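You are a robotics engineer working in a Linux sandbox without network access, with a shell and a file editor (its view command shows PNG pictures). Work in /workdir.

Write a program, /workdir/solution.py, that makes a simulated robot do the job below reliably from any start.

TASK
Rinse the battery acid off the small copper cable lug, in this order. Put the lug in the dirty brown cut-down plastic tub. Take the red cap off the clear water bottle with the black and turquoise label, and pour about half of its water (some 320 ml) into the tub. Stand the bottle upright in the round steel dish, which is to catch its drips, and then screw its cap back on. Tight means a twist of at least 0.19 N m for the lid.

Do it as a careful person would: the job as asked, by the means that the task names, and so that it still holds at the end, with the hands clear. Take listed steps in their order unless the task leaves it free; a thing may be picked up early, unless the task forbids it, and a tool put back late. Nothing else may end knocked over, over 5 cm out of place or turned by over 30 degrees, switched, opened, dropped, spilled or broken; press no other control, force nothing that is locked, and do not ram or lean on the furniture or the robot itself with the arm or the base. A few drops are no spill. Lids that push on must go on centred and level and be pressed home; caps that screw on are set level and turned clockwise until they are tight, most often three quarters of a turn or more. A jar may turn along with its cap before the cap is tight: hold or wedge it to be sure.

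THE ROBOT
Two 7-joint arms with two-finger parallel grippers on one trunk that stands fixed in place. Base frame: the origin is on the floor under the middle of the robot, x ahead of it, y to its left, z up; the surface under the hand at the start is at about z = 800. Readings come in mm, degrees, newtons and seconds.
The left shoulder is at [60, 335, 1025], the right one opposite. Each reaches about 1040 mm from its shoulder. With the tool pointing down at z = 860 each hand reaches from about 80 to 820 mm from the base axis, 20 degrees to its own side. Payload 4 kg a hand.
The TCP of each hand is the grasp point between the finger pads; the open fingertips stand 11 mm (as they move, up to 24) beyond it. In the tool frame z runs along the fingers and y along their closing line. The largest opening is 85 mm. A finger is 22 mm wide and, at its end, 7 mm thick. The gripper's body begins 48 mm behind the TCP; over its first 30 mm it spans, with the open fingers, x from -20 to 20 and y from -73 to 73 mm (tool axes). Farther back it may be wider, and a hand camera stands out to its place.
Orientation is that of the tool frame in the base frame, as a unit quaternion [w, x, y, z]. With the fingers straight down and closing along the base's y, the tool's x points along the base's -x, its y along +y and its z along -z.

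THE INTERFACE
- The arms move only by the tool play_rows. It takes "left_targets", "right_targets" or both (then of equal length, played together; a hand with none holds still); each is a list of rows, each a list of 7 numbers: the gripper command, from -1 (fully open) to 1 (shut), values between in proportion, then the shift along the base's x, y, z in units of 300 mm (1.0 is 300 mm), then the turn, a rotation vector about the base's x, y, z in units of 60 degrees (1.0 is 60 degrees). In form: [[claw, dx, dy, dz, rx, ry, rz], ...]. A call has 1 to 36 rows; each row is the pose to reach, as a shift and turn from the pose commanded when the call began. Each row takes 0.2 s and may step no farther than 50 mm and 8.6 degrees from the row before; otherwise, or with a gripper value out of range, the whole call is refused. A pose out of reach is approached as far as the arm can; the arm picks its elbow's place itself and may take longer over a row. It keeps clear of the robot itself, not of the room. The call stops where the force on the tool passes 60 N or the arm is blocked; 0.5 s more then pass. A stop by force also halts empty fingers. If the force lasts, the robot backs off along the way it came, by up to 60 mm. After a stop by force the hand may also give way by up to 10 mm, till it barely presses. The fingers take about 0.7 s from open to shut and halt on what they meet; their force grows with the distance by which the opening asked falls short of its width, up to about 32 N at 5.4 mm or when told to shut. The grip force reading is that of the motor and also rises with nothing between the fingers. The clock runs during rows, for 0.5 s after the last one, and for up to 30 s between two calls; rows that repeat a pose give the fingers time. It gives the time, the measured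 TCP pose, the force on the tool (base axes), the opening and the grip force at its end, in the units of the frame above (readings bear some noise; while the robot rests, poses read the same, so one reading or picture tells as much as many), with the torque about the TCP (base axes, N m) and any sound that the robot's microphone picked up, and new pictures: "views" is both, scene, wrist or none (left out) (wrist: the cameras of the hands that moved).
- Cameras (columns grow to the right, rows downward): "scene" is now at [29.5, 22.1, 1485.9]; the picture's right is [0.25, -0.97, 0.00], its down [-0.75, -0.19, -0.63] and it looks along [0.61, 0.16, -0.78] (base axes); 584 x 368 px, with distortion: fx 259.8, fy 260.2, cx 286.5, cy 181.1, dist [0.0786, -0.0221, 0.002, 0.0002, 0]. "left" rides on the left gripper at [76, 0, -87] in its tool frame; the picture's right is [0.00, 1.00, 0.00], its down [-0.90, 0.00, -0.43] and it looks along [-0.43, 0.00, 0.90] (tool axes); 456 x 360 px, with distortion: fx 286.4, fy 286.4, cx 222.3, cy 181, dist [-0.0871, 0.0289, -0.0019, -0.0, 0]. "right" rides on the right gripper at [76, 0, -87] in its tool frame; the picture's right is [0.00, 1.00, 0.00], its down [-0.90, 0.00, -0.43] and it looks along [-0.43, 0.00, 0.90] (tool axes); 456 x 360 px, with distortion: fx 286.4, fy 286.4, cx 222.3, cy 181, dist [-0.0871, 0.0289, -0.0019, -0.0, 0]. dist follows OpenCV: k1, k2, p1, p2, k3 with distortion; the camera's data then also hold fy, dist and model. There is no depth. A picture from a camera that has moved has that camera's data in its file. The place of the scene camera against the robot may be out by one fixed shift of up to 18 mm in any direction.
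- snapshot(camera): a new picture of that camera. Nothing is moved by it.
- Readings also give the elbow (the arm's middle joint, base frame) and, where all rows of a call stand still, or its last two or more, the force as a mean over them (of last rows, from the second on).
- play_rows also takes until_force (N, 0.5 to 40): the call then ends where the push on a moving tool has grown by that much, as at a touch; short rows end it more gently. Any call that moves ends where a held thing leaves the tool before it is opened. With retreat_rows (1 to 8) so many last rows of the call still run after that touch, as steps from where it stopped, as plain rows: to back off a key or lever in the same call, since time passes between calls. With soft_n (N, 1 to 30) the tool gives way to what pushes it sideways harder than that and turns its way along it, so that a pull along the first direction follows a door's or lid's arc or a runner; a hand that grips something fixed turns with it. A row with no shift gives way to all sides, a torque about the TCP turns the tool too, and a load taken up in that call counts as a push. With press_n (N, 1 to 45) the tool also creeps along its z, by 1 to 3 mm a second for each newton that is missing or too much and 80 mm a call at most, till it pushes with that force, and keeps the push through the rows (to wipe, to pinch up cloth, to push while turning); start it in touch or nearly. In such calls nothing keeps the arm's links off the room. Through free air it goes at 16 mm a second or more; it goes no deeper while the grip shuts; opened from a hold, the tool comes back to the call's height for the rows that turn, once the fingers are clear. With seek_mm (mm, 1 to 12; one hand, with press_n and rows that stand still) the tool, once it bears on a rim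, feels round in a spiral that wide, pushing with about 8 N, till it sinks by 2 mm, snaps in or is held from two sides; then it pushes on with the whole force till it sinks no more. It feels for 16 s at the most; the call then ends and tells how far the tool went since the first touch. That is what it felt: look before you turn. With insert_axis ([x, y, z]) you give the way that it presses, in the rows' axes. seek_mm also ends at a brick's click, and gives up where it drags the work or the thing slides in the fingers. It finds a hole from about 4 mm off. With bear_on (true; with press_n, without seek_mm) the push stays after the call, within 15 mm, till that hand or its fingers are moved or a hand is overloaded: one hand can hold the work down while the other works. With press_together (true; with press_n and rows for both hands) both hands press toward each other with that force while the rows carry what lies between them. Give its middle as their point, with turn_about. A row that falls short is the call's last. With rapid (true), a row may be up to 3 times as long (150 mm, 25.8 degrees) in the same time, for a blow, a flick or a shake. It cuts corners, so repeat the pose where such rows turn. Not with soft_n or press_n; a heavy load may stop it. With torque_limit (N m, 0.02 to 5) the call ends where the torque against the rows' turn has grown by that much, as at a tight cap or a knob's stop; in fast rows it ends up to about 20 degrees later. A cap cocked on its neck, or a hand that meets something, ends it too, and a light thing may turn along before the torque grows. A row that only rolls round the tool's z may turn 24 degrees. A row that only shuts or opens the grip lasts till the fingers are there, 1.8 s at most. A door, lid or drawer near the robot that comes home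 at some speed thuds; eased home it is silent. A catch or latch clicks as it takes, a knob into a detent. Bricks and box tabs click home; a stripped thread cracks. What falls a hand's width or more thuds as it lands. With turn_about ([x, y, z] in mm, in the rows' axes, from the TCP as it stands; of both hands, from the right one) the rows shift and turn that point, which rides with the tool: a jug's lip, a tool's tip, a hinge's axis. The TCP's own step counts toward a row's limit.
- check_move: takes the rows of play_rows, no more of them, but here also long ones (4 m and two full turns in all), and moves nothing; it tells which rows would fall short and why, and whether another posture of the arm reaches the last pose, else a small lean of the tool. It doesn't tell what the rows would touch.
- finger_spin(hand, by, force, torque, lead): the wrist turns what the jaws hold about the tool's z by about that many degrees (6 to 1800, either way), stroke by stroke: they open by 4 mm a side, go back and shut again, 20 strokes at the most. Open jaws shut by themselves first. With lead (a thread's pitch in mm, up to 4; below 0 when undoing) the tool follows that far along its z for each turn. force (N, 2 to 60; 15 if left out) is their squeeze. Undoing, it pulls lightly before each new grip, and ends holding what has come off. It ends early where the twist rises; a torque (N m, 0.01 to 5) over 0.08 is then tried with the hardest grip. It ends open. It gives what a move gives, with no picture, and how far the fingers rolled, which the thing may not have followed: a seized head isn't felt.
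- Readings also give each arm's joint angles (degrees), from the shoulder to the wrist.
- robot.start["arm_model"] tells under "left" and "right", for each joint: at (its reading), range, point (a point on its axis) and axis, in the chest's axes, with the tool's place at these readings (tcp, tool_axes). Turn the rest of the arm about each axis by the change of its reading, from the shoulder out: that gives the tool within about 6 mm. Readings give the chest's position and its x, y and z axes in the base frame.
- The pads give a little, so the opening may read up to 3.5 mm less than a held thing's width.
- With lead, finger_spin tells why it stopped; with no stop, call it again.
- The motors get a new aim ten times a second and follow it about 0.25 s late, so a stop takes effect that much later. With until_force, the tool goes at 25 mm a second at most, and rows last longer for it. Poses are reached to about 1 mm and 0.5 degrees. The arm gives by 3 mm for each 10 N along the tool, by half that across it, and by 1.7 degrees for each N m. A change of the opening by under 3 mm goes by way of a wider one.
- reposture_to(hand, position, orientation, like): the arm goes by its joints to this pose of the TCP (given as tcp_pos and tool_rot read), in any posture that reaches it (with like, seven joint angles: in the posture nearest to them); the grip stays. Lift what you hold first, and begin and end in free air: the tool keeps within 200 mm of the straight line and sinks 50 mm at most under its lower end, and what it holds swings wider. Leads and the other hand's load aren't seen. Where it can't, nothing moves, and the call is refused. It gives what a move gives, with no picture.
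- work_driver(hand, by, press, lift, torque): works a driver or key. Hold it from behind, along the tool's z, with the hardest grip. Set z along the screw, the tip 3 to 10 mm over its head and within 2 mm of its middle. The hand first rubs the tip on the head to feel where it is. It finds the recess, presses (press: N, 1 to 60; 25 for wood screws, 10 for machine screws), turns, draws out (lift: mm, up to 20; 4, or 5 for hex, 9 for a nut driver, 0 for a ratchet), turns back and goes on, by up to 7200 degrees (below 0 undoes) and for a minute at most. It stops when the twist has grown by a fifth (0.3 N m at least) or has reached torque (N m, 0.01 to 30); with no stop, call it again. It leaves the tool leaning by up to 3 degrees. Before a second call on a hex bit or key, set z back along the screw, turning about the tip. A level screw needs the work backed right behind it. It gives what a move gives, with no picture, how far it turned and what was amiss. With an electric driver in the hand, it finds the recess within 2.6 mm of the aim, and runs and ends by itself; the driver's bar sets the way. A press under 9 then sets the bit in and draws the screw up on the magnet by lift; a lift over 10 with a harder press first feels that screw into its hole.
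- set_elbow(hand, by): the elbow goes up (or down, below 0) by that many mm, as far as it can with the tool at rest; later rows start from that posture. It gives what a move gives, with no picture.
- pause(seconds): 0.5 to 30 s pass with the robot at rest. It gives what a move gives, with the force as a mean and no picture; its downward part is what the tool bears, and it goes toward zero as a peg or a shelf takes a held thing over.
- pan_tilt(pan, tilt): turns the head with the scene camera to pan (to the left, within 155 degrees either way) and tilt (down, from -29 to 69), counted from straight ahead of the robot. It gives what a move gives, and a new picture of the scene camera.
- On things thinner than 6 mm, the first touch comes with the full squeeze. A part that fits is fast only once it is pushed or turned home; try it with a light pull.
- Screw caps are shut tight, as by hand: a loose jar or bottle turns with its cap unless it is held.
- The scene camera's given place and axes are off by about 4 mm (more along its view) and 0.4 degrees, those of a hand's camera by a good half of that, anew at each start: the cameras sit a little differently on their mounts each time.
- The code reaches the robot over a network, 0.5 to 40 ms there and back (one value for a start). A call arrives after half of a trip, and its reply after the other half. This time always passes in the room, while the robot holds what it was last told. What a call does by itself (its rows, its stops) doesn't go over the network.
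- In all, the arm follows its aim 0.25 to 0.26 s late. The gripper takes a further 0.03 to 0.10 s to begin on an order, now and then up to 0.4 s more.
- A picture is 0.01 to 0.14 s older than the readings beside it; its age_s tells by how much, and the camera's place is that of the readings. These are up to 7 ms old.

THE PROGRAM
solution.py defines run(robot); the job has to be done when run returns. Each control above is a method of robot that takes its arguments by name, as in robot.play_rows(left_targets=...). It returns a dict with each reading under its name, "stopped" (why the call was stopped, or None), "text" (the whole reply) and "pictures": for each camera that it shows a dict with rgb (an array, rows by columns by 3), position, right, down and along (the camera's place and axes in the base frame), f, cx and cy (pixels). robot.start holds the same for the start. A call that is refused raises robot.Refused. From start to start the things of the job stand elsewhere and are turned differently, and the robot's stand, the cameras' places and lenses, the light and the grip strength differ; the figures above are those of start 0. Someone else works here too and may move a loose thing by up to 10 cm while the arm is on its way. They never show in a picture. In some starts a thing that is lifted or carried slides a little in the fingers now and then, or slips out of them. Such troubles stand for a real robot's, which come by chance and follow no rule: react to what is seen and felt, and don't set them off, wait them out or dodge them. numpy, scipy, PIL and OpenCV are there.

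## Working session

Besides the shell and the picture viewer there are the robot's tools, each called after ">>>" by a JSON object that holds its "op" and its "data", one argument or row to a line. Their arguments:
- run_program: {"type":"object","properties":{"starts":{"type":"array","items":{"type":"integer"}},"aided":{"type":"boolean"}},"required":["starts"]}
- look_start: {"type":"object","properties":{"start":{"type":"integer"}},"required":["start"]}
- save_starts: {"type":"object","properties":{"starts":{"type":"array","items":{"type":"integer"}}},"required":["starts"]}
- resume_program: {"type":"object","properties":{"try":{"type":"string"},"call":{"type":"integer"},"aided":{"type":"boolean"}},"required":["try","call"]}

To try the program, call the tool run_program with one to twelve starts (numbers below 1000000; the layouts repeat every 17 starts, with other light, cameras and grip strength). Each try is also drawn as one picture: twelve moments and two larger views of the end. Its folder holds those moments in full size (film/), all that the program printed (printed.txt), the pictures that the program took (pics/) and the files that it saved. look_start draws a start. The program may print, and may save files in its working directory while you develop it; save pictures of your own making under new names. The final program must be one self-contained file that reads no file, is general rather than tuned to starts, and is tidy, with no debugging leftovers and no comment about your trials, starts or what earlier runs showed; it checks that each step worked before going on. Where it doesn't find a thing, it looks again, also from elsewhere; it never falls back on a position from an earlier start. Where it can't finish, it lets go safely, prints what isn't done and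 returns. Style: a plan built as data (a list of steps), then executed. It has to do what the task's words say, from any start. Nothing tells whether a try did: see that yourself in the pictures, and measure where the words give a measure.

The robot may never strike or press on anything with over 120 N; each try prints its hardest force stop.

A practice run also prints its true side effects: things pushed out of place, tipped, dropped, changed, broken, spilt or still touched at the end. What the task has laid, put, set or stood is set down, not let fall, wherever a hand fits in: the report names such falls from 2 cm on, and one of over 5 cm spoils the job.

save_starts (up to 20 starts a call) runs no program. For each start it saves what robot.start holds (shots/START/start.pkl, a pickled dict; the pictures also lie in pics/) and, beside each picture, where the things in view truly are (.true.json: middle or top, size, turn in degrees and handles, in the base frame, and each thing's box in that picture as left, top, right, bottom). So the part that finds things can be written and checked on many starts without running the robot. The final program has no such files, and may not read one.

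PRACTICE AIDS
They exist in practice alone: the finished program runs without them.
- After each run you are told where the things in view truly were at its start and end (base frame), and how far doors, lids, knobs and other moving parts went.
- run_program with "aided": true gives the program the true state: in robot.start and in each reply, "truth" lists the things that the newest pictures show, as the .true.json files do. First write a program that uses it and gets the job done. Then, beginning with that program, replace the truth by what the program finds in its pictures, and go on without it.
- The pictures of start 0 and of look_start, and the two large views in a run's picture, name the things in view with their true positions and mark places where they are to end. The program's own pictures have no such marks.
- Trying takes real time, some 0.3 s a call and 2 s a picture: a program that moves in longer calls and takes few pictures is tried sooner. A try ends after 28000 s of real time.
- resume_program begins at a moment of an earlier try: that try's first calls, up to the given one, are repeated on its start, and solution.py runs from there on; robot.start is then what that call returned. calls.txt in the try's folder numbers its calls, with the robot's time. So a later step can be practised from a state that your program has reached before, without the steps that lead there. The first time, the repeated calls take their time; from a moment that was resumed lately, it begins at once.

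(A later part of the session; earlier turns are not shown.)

View /workdir/view/m0.png

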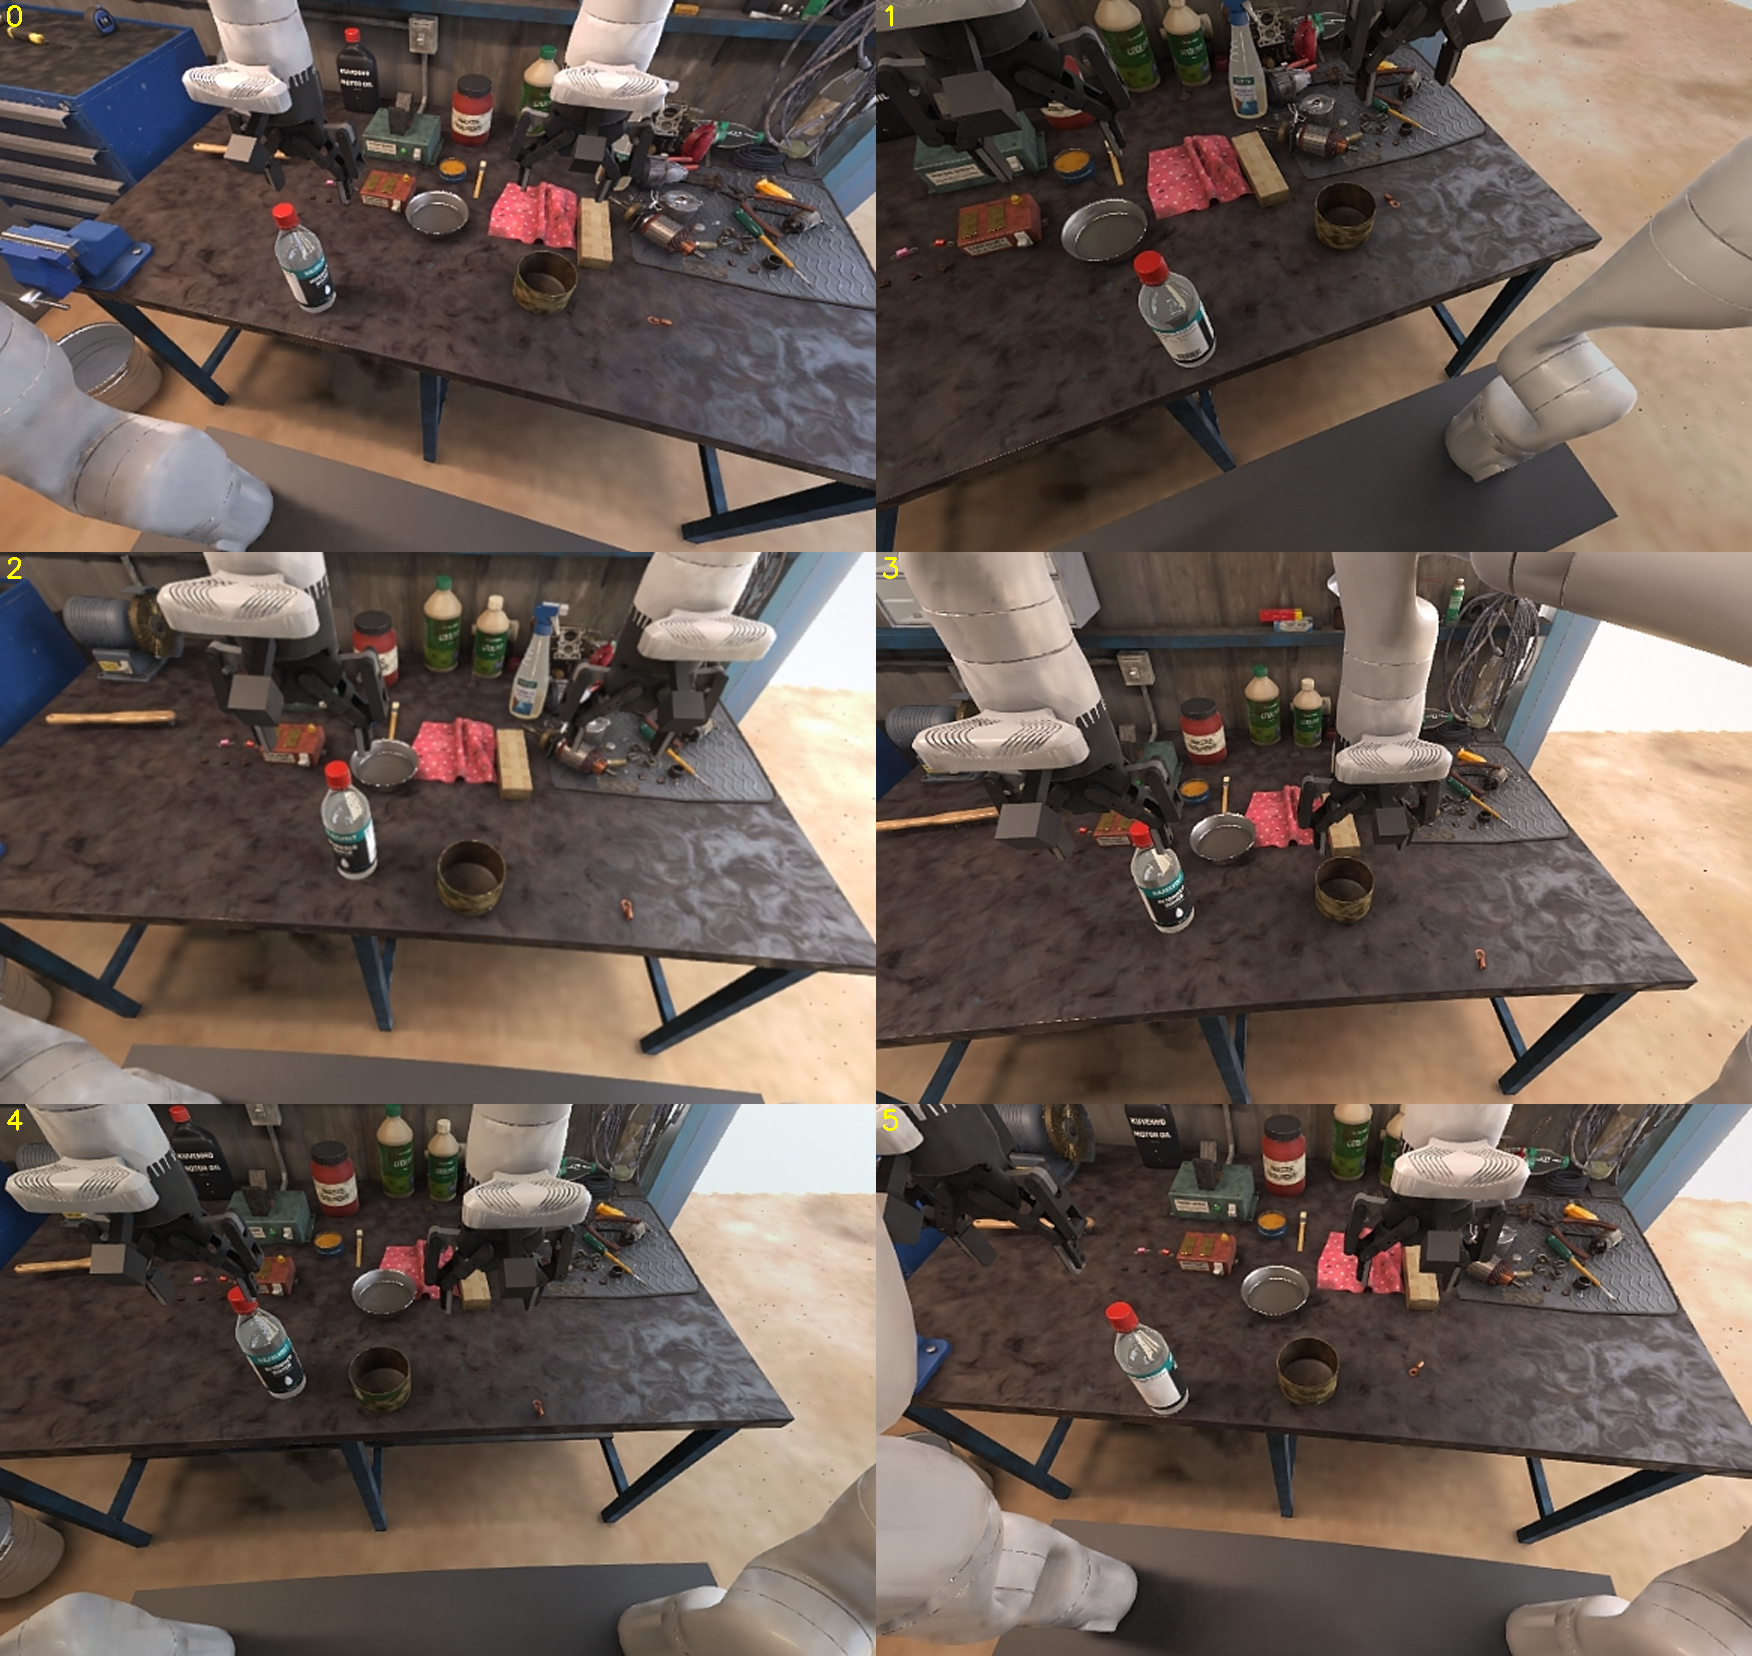

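View /workdir/view/m1.png

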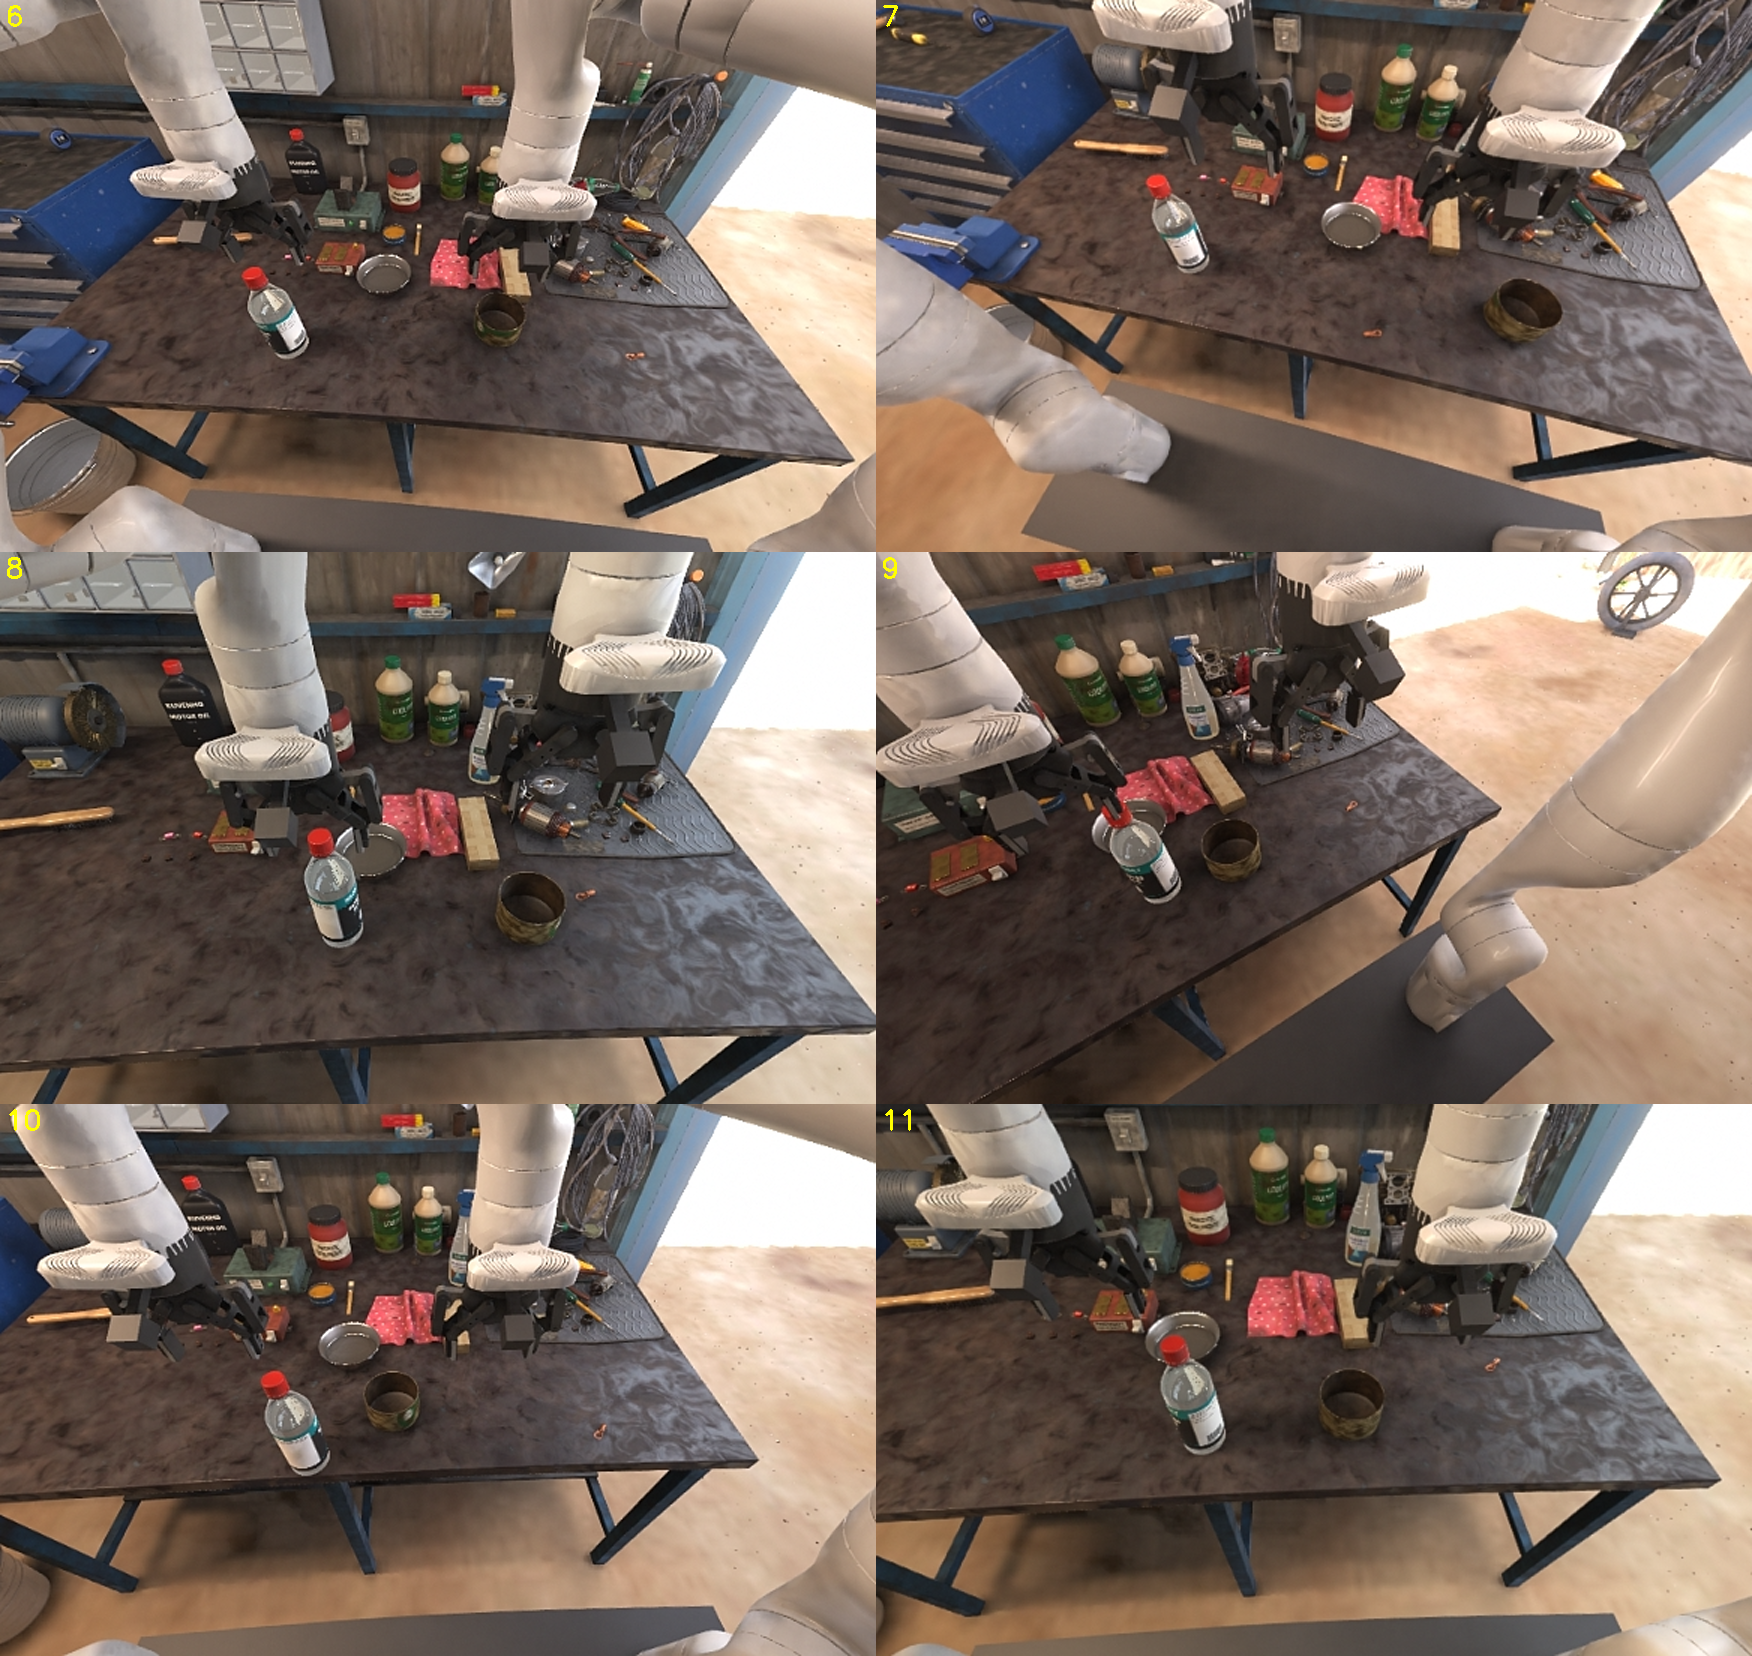

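View /workdir/view/m2.png

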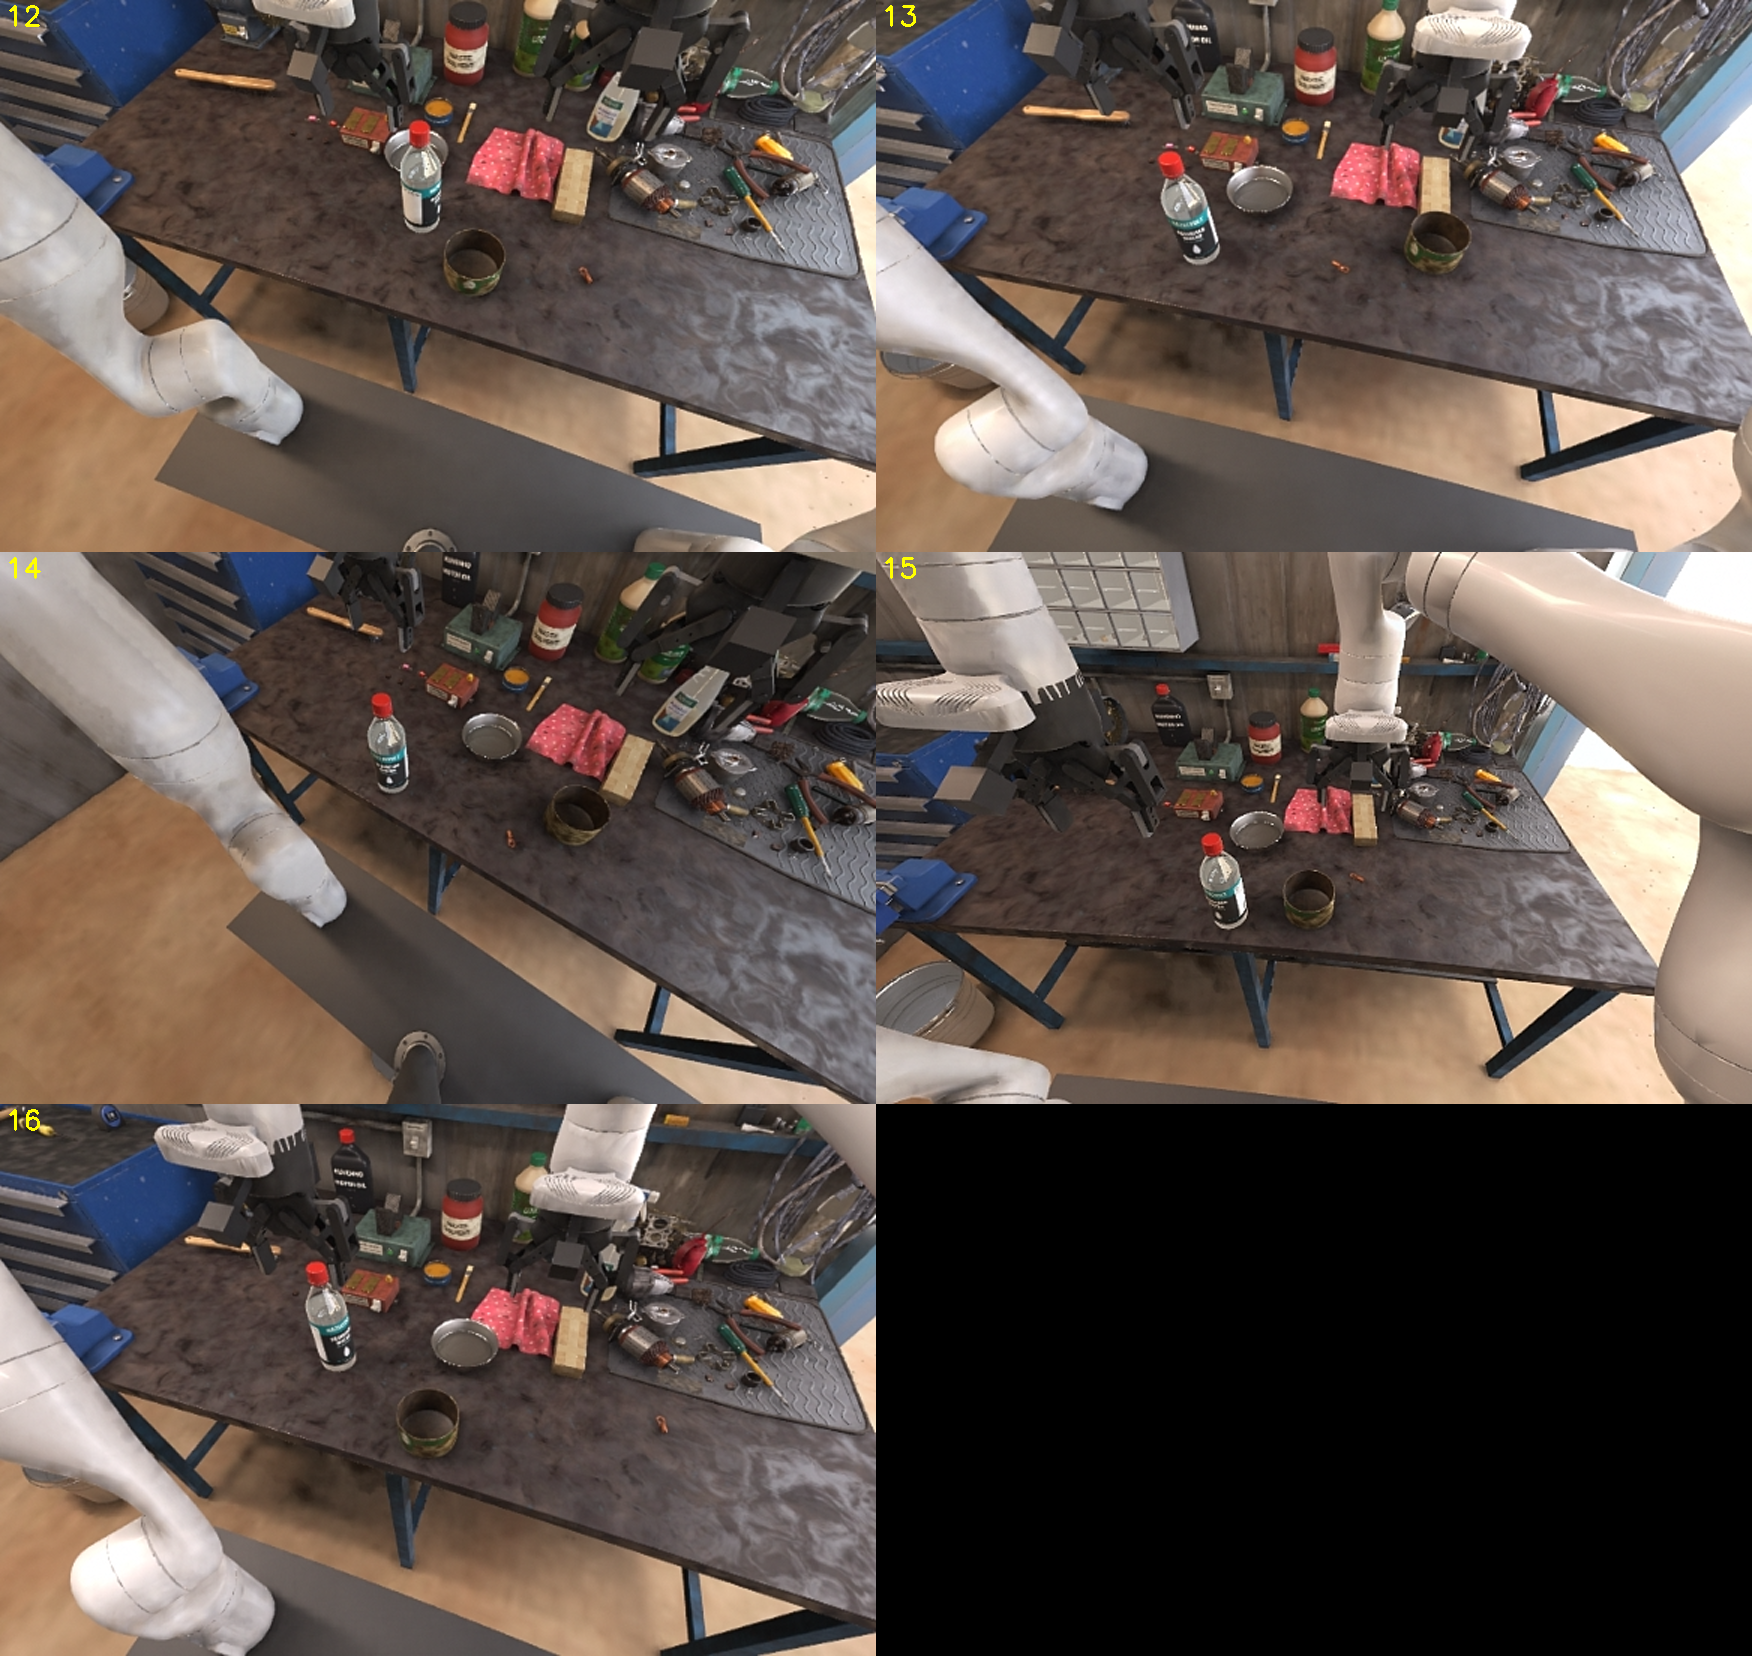

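```bash
mkdir -p /workdir/dev; cd /workdir; cat > dev/kin.py <<'E'
import numpy as np, pickle, json
from scipy.spatial.transform import Rotation as Rot
def rot(axis, deg):
    a=np.asarray(axis,float); return Rot.from_rotvec(a/np.linalg.norm(a)*np.radians(deg)).as_matrix()
def frame(az, tilt, flip=False):
    """tool z leans `tilt` from straight down toward azimuth az; camera below/behind (flip False) or above/ahead (True)"""
    R=rot([0,0,1],az)@rot([0,1,0],-tilt)@np.diag([-1.,1,-1])
    return R@np.diag([-1.,-1,1]) if flip else R
class Arm:
    def __init__(s, start, side):
        m=start['arm_model'][side]; C=np.array(start['chest axes']).T; c=np.array(start['chest position'])
        s.at=np.array(m['at']); s.lim=np.array(m['range'])
        s.pt=np.array(m['point'])@C.T+c; s.ax=np.array(m['axis'])@C.T; s.ax/=np.linalg.norm(s.ax,axis=1)[:,None]
        s.tcp=C@np.array(m['tcp'])+c; s.R=C@np.array(m['tool_axes']).T
    def fk(s,q):
        R=np.eye(3); t=np.zeros(3); P=[];A=[]
        Rs=Rot.from_rotvec(s.ax*np.radians(q-s.at)[:,None]).as_matrix()
        for i in range(7):
            P.append(R@s.pt[i]+t); A.append(R@s.ax[i])
            t=t+R@(s.pt[i]-Rs[i]@s.pt[i]); R=R@Rs[i]
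        return R@s.tcp+t, R@s.R, np.array(P), np.array(A)
    def ik(s,p,R,q0,n=80):
        q=np.array(q0,float)
        for k in range(n):
            pp,RR,P,A=s.fk(q)
            e=np.r_[p-pp,300*Rot.from_matrix(R@RR.T).as_rotvec()]
            if np.linalg.norm(e)<0.3: break
            J=np.vstack([np.cross(A,pp-P).T,300*A.T])
            dq=np.degrees(J.T@np.linalg.solve(J@J.T+15**2*np.eye(6),e))
            dq*=min(1,15/np.abs(dq).max())
            q=np.clip(q+dq,s.lim[:,0],s.lim[:,1])
        return q,np.linalg.norm(e)
def load(s):
    d=pickle.load(open(f'/workdir/shots/{s}/start.pkl','rb'))
    T={}
    for c in ('scene','left','right'):
        for t in json.load(open(f'/workdir/shots/{s}/pics/000_{c}.true.json'))['things']:
            T[t['name']]=t
    return d,T
E
cat > /tmp/t.py <<'E'
import sys; sys.path.insert(0,'/workdir/dev')
from kin import *
np.set_printoptions(precision=0,suppress=True,linewidth=200)
for s in range(17):
    d,T=load(s)
    L=Arm(d,'left'); Rr=Arm(d,'right')
    dish=np.array(T['dish']['top'] if 'dish' in T else T['steel parts dish']['centre'],float); dish[2]=1055
    az=np.degrees(np.arctan2(dish[1]-335,dish[0]-60))
    out=[]
    for tilt,da in [(0,0),(30,-50),(30,0),(30,50)]:
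        q,e=L.ik(dish,frame(az+da,tilt,True),[0,20,0,60,0,80,0])
        out.append(f'{q} e{e:.0f}')
    print(s,*out)
print()
for s in range(17):
    d,T=load(s)
    Rr=Arm(d,'right')
    out=[]
    b=np.array(T['deionised water bottle']['centre'],float); b[2]=905
    dish=np.array(T['dish']['top'] if 'dish' in T else T['steel parts dish']['centre'],float); dish[2]=919
    for p,az in ((b,70),(dish,55)):
        best=None
        for seed in ([20,40,0,110,-60,-70,60],[20,40,0,110,60,70,-60],[20,40,0,110,-120,70,120]):
            q,e=Rr.ik(p,frame(az,72,True),seed)
            out.append(f'{q} e{e:.0f}')
            break
    print(s,*out)
E
python3 /tmp/t.py
```

```text
0 [ 13.  65.   7.   2.  -8. 117.   0.] e48 [ -7.  41. -20.  55. -13.  70.  60.] e0 [10. 29. -5. 73.  3. 47. -1.] e0 [ 30.  39.  12.  56.  19.  70. -63.] e0
1 [17. 43. -6. 41.  4. 96. -1.] e0 [ -7.  32. -22.  72. -16.  63.  64.] e0 [13. 21. -7. 87.  4. 42. -2.] e0 [ 37.  29.   8.  73.  25.  64. -69.] e0
2 [ 15.  67.  14.   2. -15. 117.  -1.] e72 [ -5.  43. -21.  52. -12.  71.  59.] e0 [12. 31. -5. 71.  4. 48. -2.] e0 [ 32.  41.  11.  53.  19.  71. -62.] e0
3 [ 16.  66.  12.   2. -13. 117.  -1.] e68 [ -4.  42. -21.  52. -12.  71.  59.] e0 [13. 31. -6. 71.  4. 48. -2.] e0 [ 33.  40.  11.  54.  19.  71. -62.] e0
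4 [ 18.  74.  14.   2. -17. 117.  -5.] e188 [  4.  52. -21.  33.  -8.  79.  56.] e0 [17. 38. -7. 58.  5. 54. -2.] e0 [ 34.  50.  10.  35.  18.  79. -58.] e0
5 [ 16.  48.  -6.  31.   4. 101.  -1.] e0 [ -6.  35. -22.  67. -14.  65.  63.] e0 [13. 24. -7. 83.  4. 44. -2.] e0 [ 36.  32.   9.  68.  23.  66. -67.] e0
6 [13. 46. -4. 35.  3. 99. -1.] e0 [-10.  33. -21.  69. -16.  64.  64.] e0 [10. 22. -5. 85.  3. 43. -2.] e0 [ 33.  31.  10.  70.  22.  65. -67.] e0
7 [ 26.  52.  -8.  24.   6. 104.  -1.] e0 [  2.  37. -24.  64. -12.  66.  61.] e0 [ 21.  25. -10.  81.   6.  45.  -4.] e0 [ 42.  34.   5.  65.  25.  67. -68.] e0
8 [ 21.  51.  -6.  26.   5. 104.  -1.] e0 [ -2.  36. -23.  64. -13.  65.  62.] e0 [17. 25. -8. 81.  5. 44. -3.] e0 [ 39.  34.   8.  66.  23.  67. -67.] e0
9 [ 27.  64.  -1.   2.   1. 117.   1.] e34 [  4.  41. -24.  57. -10.  68.  59.] e0 [21. 29. -9. 75.  7. 47. -4.] e0 [ 42.  38.   6.  58.  23.  70. -65.] e0
10 [ 12.  67.  15.   2. -17. 117.  -1.] e76 [ -7.  43. -20.  51. -12.  71.  60.] e0 [10. 31. -4. 71.  3. 48. -1.] e0 [ 30.  41.  12.  53.  18.  71. -62.] e0
11 [  9.  48.  -3.  32.   2. 100.  -0.] e0 [-14.  34. -19.  68. -16.  65.  64.] e0 [ 7. 23. -4. 84.  2. 43. -1.] e0 [ 29.  32.  12.  69.  21.  65. -66.] e0
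12 [ 4. 47. -1. 34.  1. 99.  0.] e0 [-18.  33. -18.  68. -18.  65.  65.] e0 [ 3. 23. -2. 84.  1. 43.  0.] e0 [ 25.  32.  14.  70.  20.  65. -65.] e0
13 [ 6. 42. -2. 42.  1. 95. -0.] e0 [-17.  31. -18.  73. -18.  63.  66.] e0 [ 5. 20. -3. 88.  1. 42. -0.] e0 [ 28.  29.  13.  74.  22.  63. -67.] e0
14 [ 9. 35. -4. 56.  2. 89. -1.] e0 [-17.  25. -19.  82. -21.  61.  70.] e0 [ 6. 14. -5. 96.  2. 40. -1.] e0 [ 31.  23.   9.  83.  26.  61. -72.] e0
15 [ 10.  63.   3.   2.  -3. 117.   0.] e26 [-11.  40. -19.  57. -14.  69.  61.] e0 [ 8. 28. -4. 75.  2. 47. -1.] e0 [ 28.  38.  13.  59.  19.  69. -63.] e0
16 [ 16.  49.  -6.  30.   4. 101.  -1.] e0 [ -6.  35. -22.  67. -14.  65.  63.] e0 [13. 24. -7. 83.  4. 44. -2.] e0 [ 36.  33.   9.  68.  23.  66. -67.] e0

0 [ 35.  61. -37.  95.   4. -38.  31.] e0 [  6.  66. -44.  84.  23. -22.  25.] e0
1 [ 10.  53. -22. 145.  35. -76.  27.] e40 [  7.  57. -36. 103.  21. -37.  20.] e0
2 [ 13.  54. -33. 119.  30. -47.  18.] e0 [  2.  66. -45.  86.  27. -22.  22.] e0
3 [ 13.  60. -39. 104.  30. -35.  19.] e0 [  1.  65. -44.  88.  28. -23.  21.] e0
4 [ 19.  61. -40.  99.  23. -34.  23.] e0 [ -9.  68. -51.  86.  42. -16.  16.] e0
5 [ 36.  56. -34. 110.   4. -49.  28.] e0 [  5.  59. -38.  99.  24. -33.  20.] e0
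6 [ 34.  62. -37.  95.   5. -37.  31.] e0 [  9.  60. -38.  94.  18. -31.  23.] e0
7 [ 36.  64. -39.  87.   3. -32.  34.] e0 [ -5.  54. -34. 112.  36. -41.  12.] e0
8 [  8.  54. -33. 121.  36. -48.  16.] e0 [ -0.  57. -37. 104.  30. -35.  16.] e0
9 [ -8.  52. -29. 127.  56. -50.   9.] e0 [ -8.  56. -37. 108.  40. -36.  11.] e0
10 [ 24.  55. -33. 117.  17. -50.  23.] e0 [  5.  67. -46.  81.  24. -19.  26.] e0
11 [ 14.  53. -32. 122.  28. -51.  19.] e0 [ 14.  64. -40.  85.  13. -26.  28.] e0
12 [ 12.  59. -38. 107.  31. -37.  18.] e0 [ 20.  66. -40.  76.   6. -23.  33.] e0
13 [ 28.  63. -39.  94.  12. -33.  29.] e0 [ 19.  63. -38.  84.   8. -28.  30.] e0
14 [ 41.  59. -35. 100.  -2. -44.  33.] e0 [ 19.  58. -35.  97.   7. -36.  27.] e0
15 [ 20.  56. -35. 113.  22. -45.  21.] e0 [ 10.  67. -43.  79.  18. -20.  28.] e0
16 [ 29.  72. -46.  71.  12. -17.  36.] e0 [  5.  59. -38.  99.  24. -33.  20.] e0
```

```bash
cd /workdir; cat > dev/base0.py <<'E'
import numpy as np, pickle, cv2, time
from scipy.spatial.transform import Rotation as Rot
np.set_printoptions(precision=2,suppress=True,linewidth=200)
def rot(axis, deg):
    a=np.asarray(axis,float); return Rot.from_rotvec(a/np.linalg.norm(a)*np.radians(deg)).as_matrix()
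def frame(az, tilt, flip=True):
    R=rot([0,0,1],az)@rot([0,1,0],-tilt)@np.diag([-1.,1,-1])
    return R@np.diag([-1.,-1,1]) if flip else R
def quat(R):
    x,y,z,w=Rot.from_matrix(R).as_quat(); return [w,x,y,z]
def heading(az): return np.array([np.cos(np.radians(az)),np.sin(np.radians(az)),0])
UP=np.array([0,0,1.])
class Cell:
    def __init__(s,robot):
        s.robot=robot; s.last=dict(robot.start); s.truth={}; s.n=0; s.note(robot.start)
        s.left=Hand(s,'left'); s.right=Hand(s,'right')
    def note(s,r):
        s.last.update(r)
        t=r.get('truth')
        if t:
            if isinstance(t,dict): t=t.get('things',t)
            for th in t: s.truth[th['name']]=th
        return r
    def call(s,name,**k):
        return s.note(getattr(s.robot,name)(**k))
    def snap(s,cam,tag=''):
        r=s.call('snapshot',camera=cam); p=r['pictures'][cam]
        pickle.dump(dict(pic=p,truth=dict(s.truth),state={k:v for k,v in s.last.items() if k not in('pictures','truth')}),open(f'snap_{s.n:03d}_{cam}_{tag}.pkl','wb')); s.n+=1
        return p
    def at(s,name):
        t=s.truth[name]; return np.array(t.get('centre',t.get('top')),float)
class Hand:
    def __init__(s,cell,side):
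        s.cell=cell; s.side=side; s.claw=-1.
    def get(s,k): return np.array(s.cell.last[f'{s.side}_{k}'],float)
    @property
    def pos(s): return s.get('tcp_pos')
    @property
    def R(s):
        w,x,y,z=s.get('tool_rot'); return Rot.from_quat([x,y,z,w]).as_matrix()
    def play(s,poses,**k):
        for i in range(0,len(poses),36):
            p0,R0=(s.pos,s.R) if i==0 else poses[i-1]
            rows=[[s.claw,*((p-p0)/300),*(np.degrees(Rot.from_matrix(R@R0.T).as_rotvec())/60)] for p,R in poses[i:i+36]]
            r=s.cell.call('play_rows',**{s.side+'_targets':[[float(v) for v in row] for row in rows]},**k)
            if r['stopped']: print('stopped',r['stopped']); break
        return r
    def move(s,p=None,R=None,mm=40,deg=7,**k):
        p0,R0=s.pos,s.R
        p=p0 if p is None else np.array(p,float); R=R0 if R is None else R
        rv=Rot.from_matrix(R@R0.T).as_rotvec()
        n=int(max(1,np.ceil(np.linalg.norm(p-p0)/mm),np.ceil(np.degrees(np.linalg.norm(rv))/deg)))
        return s.play([(p0+(p-p0)*t,Rot.from_rotvec(rv*t).as_matrix()@R0) for t in np.arange(1,n+1)/n],**k)
    def grip(s,w,n=1):
        s.claw=float(np.clip(1-2*w/85,-1,1))
        return s.play([(s.pos,s.R)]*n)
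    def repost(s,p,R,like=None):
        k={} if like is None else dict(like=[float(x) for x in like])
        return s.cell.call('reposture_to',hand=s.side,position=[float(x) for x in p],orientation=[float(x) for x in quat(R)],**k)
    def show(s,tag):
        print(tag,s.side,'t',s.cell.last['clock'],'p',s.pos,'F',s.get('contact_force'),'T',s.get('wrist_torque'),'w',s.get('opening'),'g',s.get('grasp_force'),'q',s.get('joint angles'))
E
cat > dev/e1.py <<'E'
def run(robot):
    c=Cell(robot); L,R=c.left,c.right
    print(type(robot.start['truth']), robot.start['truth'])
    lug=c.at('cable lug'); tub=c.at('cut-down tub'); bot=c.at('deionised water bottle')
    r=R.move([lug[0]+30,lug[1],1000],frame(0,0,False)); print(r['text'])
    c.snap('right','lug1000')
    az=(c.truth['cable lug']['yaw']+90)%180-90
    if az>30: az-=180
    R.grip(45)
    R.move([lug[0],lug[1],880],frame(az,0,False)); R.show('above')
    c.snap('right','lug880')
    r=R.move([lug[0],lug[1],815],mm=10,until_force=3); print(r['text'])
    R.move(R.pos+3*UP); R.show('at')
    r=R.grip(0); print(r['text'])
    R.move(R.pos+120*UP); R.show('lifted')
    c.snap('right','lugheld')
    R.move([tub[0],tub[1],930]); R.show('over tub')
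    c.snap('right','overtub')
    r=R.move([tub[0],tub[1],815],mm=10,until_force=3); print(r['text'])
    R.move(R.pos+1*UP)
    c.snap('right','intub'); c.snap('scene','intub')
    R.grip(28); R.show('rel')
    R.move([tub[0],tub[1],960])
    c.snap('right','left_lug')
    R.grip(85)
    R.move([tub[0],tub[1]-100,1100])
    for k in range(3):
        r=c.call('pause',seconds=[0.5,2,8][k]); print(r['text'])
    F=frame(65,72)
    pre=np.r_[bot[:2],905]-F[:,2]*130
    r=R.repost(pre+UP*100,F,[30,55,-35,100,10,-40,30]); print(r['text'])
    R.move(pre,F); R.show('pre')
    c.snap('right','pre'); c.snap('scene','pre')
    R.move(pre+F[:,2]*60,F,mm=20); R.show('pre2')
    c.snap('right','pre2')
    R.move(pre+F[:,2]*130,F,mm=15,until_force=5); R.show('in')
    c.snap('right','in')
    r=R.grip(0); print(r['text'])
    c.snap('right','held'); c.snap('scene','held')
    L.move([bot[0],bot[1],1110]); L.show('above')
    c.snap('left','cap')
    L.grip(55)
    L.move([bot[0],bot[1],1048],mm=15,until_force=5); L.show('down')
    c.snap('left','cap2')
    r=c.call('finger_spin',hand='left',by=-900,force=30,torque=1.0,lead=-3); print(r['text'])
    c.snap('left','spun'); c.snap('scene','spun')
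    print(c.truth)
E
cat dev/base0.py dev/e1.py > solution.py
```

```text
(no output)
```

>>> {"op": "run_program", "data": {
  "starts": [0],
  "aided": true
}}

```text
start 0: the program ran to its end; ended at 71 s after 43 calls; force stops 0; side effects: wash tub tipped; battery water tipped; wash tub was pushed out of place; wash tub is still touched; picture: runs/002_start0/film.png
truly, at the start (base frame, mm): cable lug middle [548.0, -312.0, 805.0], turned -95.0 degrees; cut-down tub middle [557.0, -84.0, 837.0], turned 81.0 degrees; deionised water bottle middle [430.0, 364.0, 921.0], turned -12.0 degrees; dish top [709.0, 176.0, 814.0], turned -118.0 degrees; lid middle [430.0, 364.0, 1035.0], turned -12.0 degrees
truly, at the end (base frame, mm): cable lug middle [436.0, 368.0, 814.0], turned 148.0 degrees; cut-down tub middle [431.0, 365.0, 864.0], turned 68.0 degrees; deionised water bottle middle [529.0, 495.0, 837.0], turned -26.0 degrees; dish top [709.0, 176.0, 814.0], turned -118.0 degrees; lid middle [577.0, 598.0, 836.0], turned -26.0 degrees; tester switch middle [718.0, 282.0, 824.0], turned to -17.9 degrees (shut -18.0, open 18.0); new carbon brush middle [720.0, 420.0, 807.0], turned -50.0 degrees; new carbon brush middle [720.0, 465.0, 807.0], turned -70.0 degrees; new carbon brush middle [720.0, 510.0, 807.0], turned -90.0 degrees; steel parts dish middle [709.0, 176.0, 821.0], turned -118.0 degrees; 50 amp fuse link middle [785.0, 430.0, 804.0], turned -108.0 degrees; 30 amp fuse link middle [785.0, 490.0, 804.0], turned -78.0 degrees
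truly, parts that move: shift fork turns from 0 (shut) to 22 (open) degrees: -0 at the start, -0 to -0 on the way, -0 at the end; centre plate turns from 0 (shut) to 360 (open) degrees: 0 at the start, 0 to 0 on the way, 0 at the end; drive pinion slides from 0 (shut) to 15 (open) mm: -0 at the start, -0 to -0 on the way, -0 at the end; spring coil slides from 0 (shut) to 5 (open) mm: 0 at the start, 0 to 0 on the way, 0 at the end; tester switch turns from -18 (shut) to 18 (open) degrees: -17.9 at the start, -17.9 to -17.9 on the way, -17.9 at the end; spray trigger turns from 0 (shut) to 16 (open) degrees: -0 at the start, -0 to -0 on the way, -0 at the end
: 'brush holder', 'centre': [808.0, -490.0, 810.0], 'size': [74.0, 74.0, 13.0], 'yaw': -70.0, 'tilt': 0, 'foot_top_z': [804.0, 817.0]}, 'rubber ring': {'name': 'rubber ring', 'centre': [822.0, -383.0, 806.0], 'size': [24.0, 24.0, 4.0], 'yaw': -90.0, 'tilt': 0, 'foot_top_z': [804.0, 808.0]}, 'keeper sleeve': {'name': 'keeper sleeve', 'centre': [758.0, -548.0, 813.0], 'size': [30.0, 30.0, 18.0], 'yaw': -90.0, 'tilt': 0, 'foot_top_z': [804.0, 822.0]}, 'brush spring': {'name': 'brush spring', 'centre': [745.0, -440.0, 809.0], 'size': [5.0, 10.0, 10.0], 'yaw': 20.0, 'tilt': 0, 'foot_top_z': [804.0, 814.0]}, 'spring coil': {'name': 'spring coil', 'centre': [755.0, -436.0, 809.0], 'moves': 'slides', 'axis': [-0.94, -0.34, 0.0], 'now': 0.0, 'shut_open': [0.0, 5.0]}, 'spotted rag': {'name': 'spotted rag', 'centre': [804.0, -60.0, 807.0], 'corners': [[902.0, -148.0, 801.0], [911.0, 28.0, 801.0], [702.0, 50.0, 801.0], [703.0, -157.0, 801.0]], 'top_z': 828.0, 'own_corners': [[702.0, 50.0, 801.0], [703.0, -157.0, 801.0], [902.0, -148.0, 801.0], [911.0, 28.0, 801.0]], 'lies_open': 0.74}, 'steel parts dish': {'name': 'steel parts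 dish', 'centre': [709.0, 176.0, 821.0], 'size': [150.0, 146.0, 42.0], 'yaw': -118.0, 'tilt': 0, 'foot_top_z': [800.0, 842.0]}, 'tester switch': {'name': 'tester switch', 'centre': [718.0, 282.0, 824.0], 'handles': [[707.0, 282.0, 828.0]], 'moves': 'turns', 'axis': [0.0, -1.0, 0.0], 'pivot': [726.0, 282.0, 822.0], 'now': -17.9, 'shut_open': [-18.0, 18.0]}, 'grease brush': {'name': 'grease brush', 'centre': [903.0, 104.0, 803.0], 'size': [156.0, 15.0, 7.0], 'yaw': 2.0, 'tilt': 0, 'foot_top_z': [799.0, 807.0]}, 'spray trigger': {'name': 'spray trigger', 'centre': [959.0, -253.0, 1037.0], 'moves': 'turns', 'axis': [0.97, -0.24, 0.0], 'pivot': [960.0, -250.0, 1053.0], 'now': -0.0, 'shut_open': [0.0, 16.0]}, 'spray head': {'name': 'spray head', 'centre': [962.0, -238.0, 943.0], 'size': [67.0, 40.0, 258.0], 'yaw': -104.0, 'tilt': 0, 'foot_top_z': [814.0, 1072.0]}, 'new carbon brush': {'name': 'new carbon brush', 'centre': [720.0, 510.0, 807.0], 'size': [14.0, 12.0, 14.0], 'yaw': -90.0, 'tilt': 0, 'foot_top_z': [800.0, 814.0]}, '50 amp fuse link': {'name': '50 amp fuse link', 'centre': [785.0, 430.0, 804.0], 'size': [43.0, 11.0, 8.0], 'yaw': -108.0, 'tilt': 0, 'foot_top_z': [800.0, 808.0]}, '30 amp fuse link': {'name': '30 amp fuse link', 'centre': [785.0, 490.0, 804.0], 'size': [43.0, 11.0, 8.0], 'yaw': -78.0, 'tilt': 0, 'foot_top_z': [800.0, 808.0]}}
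```

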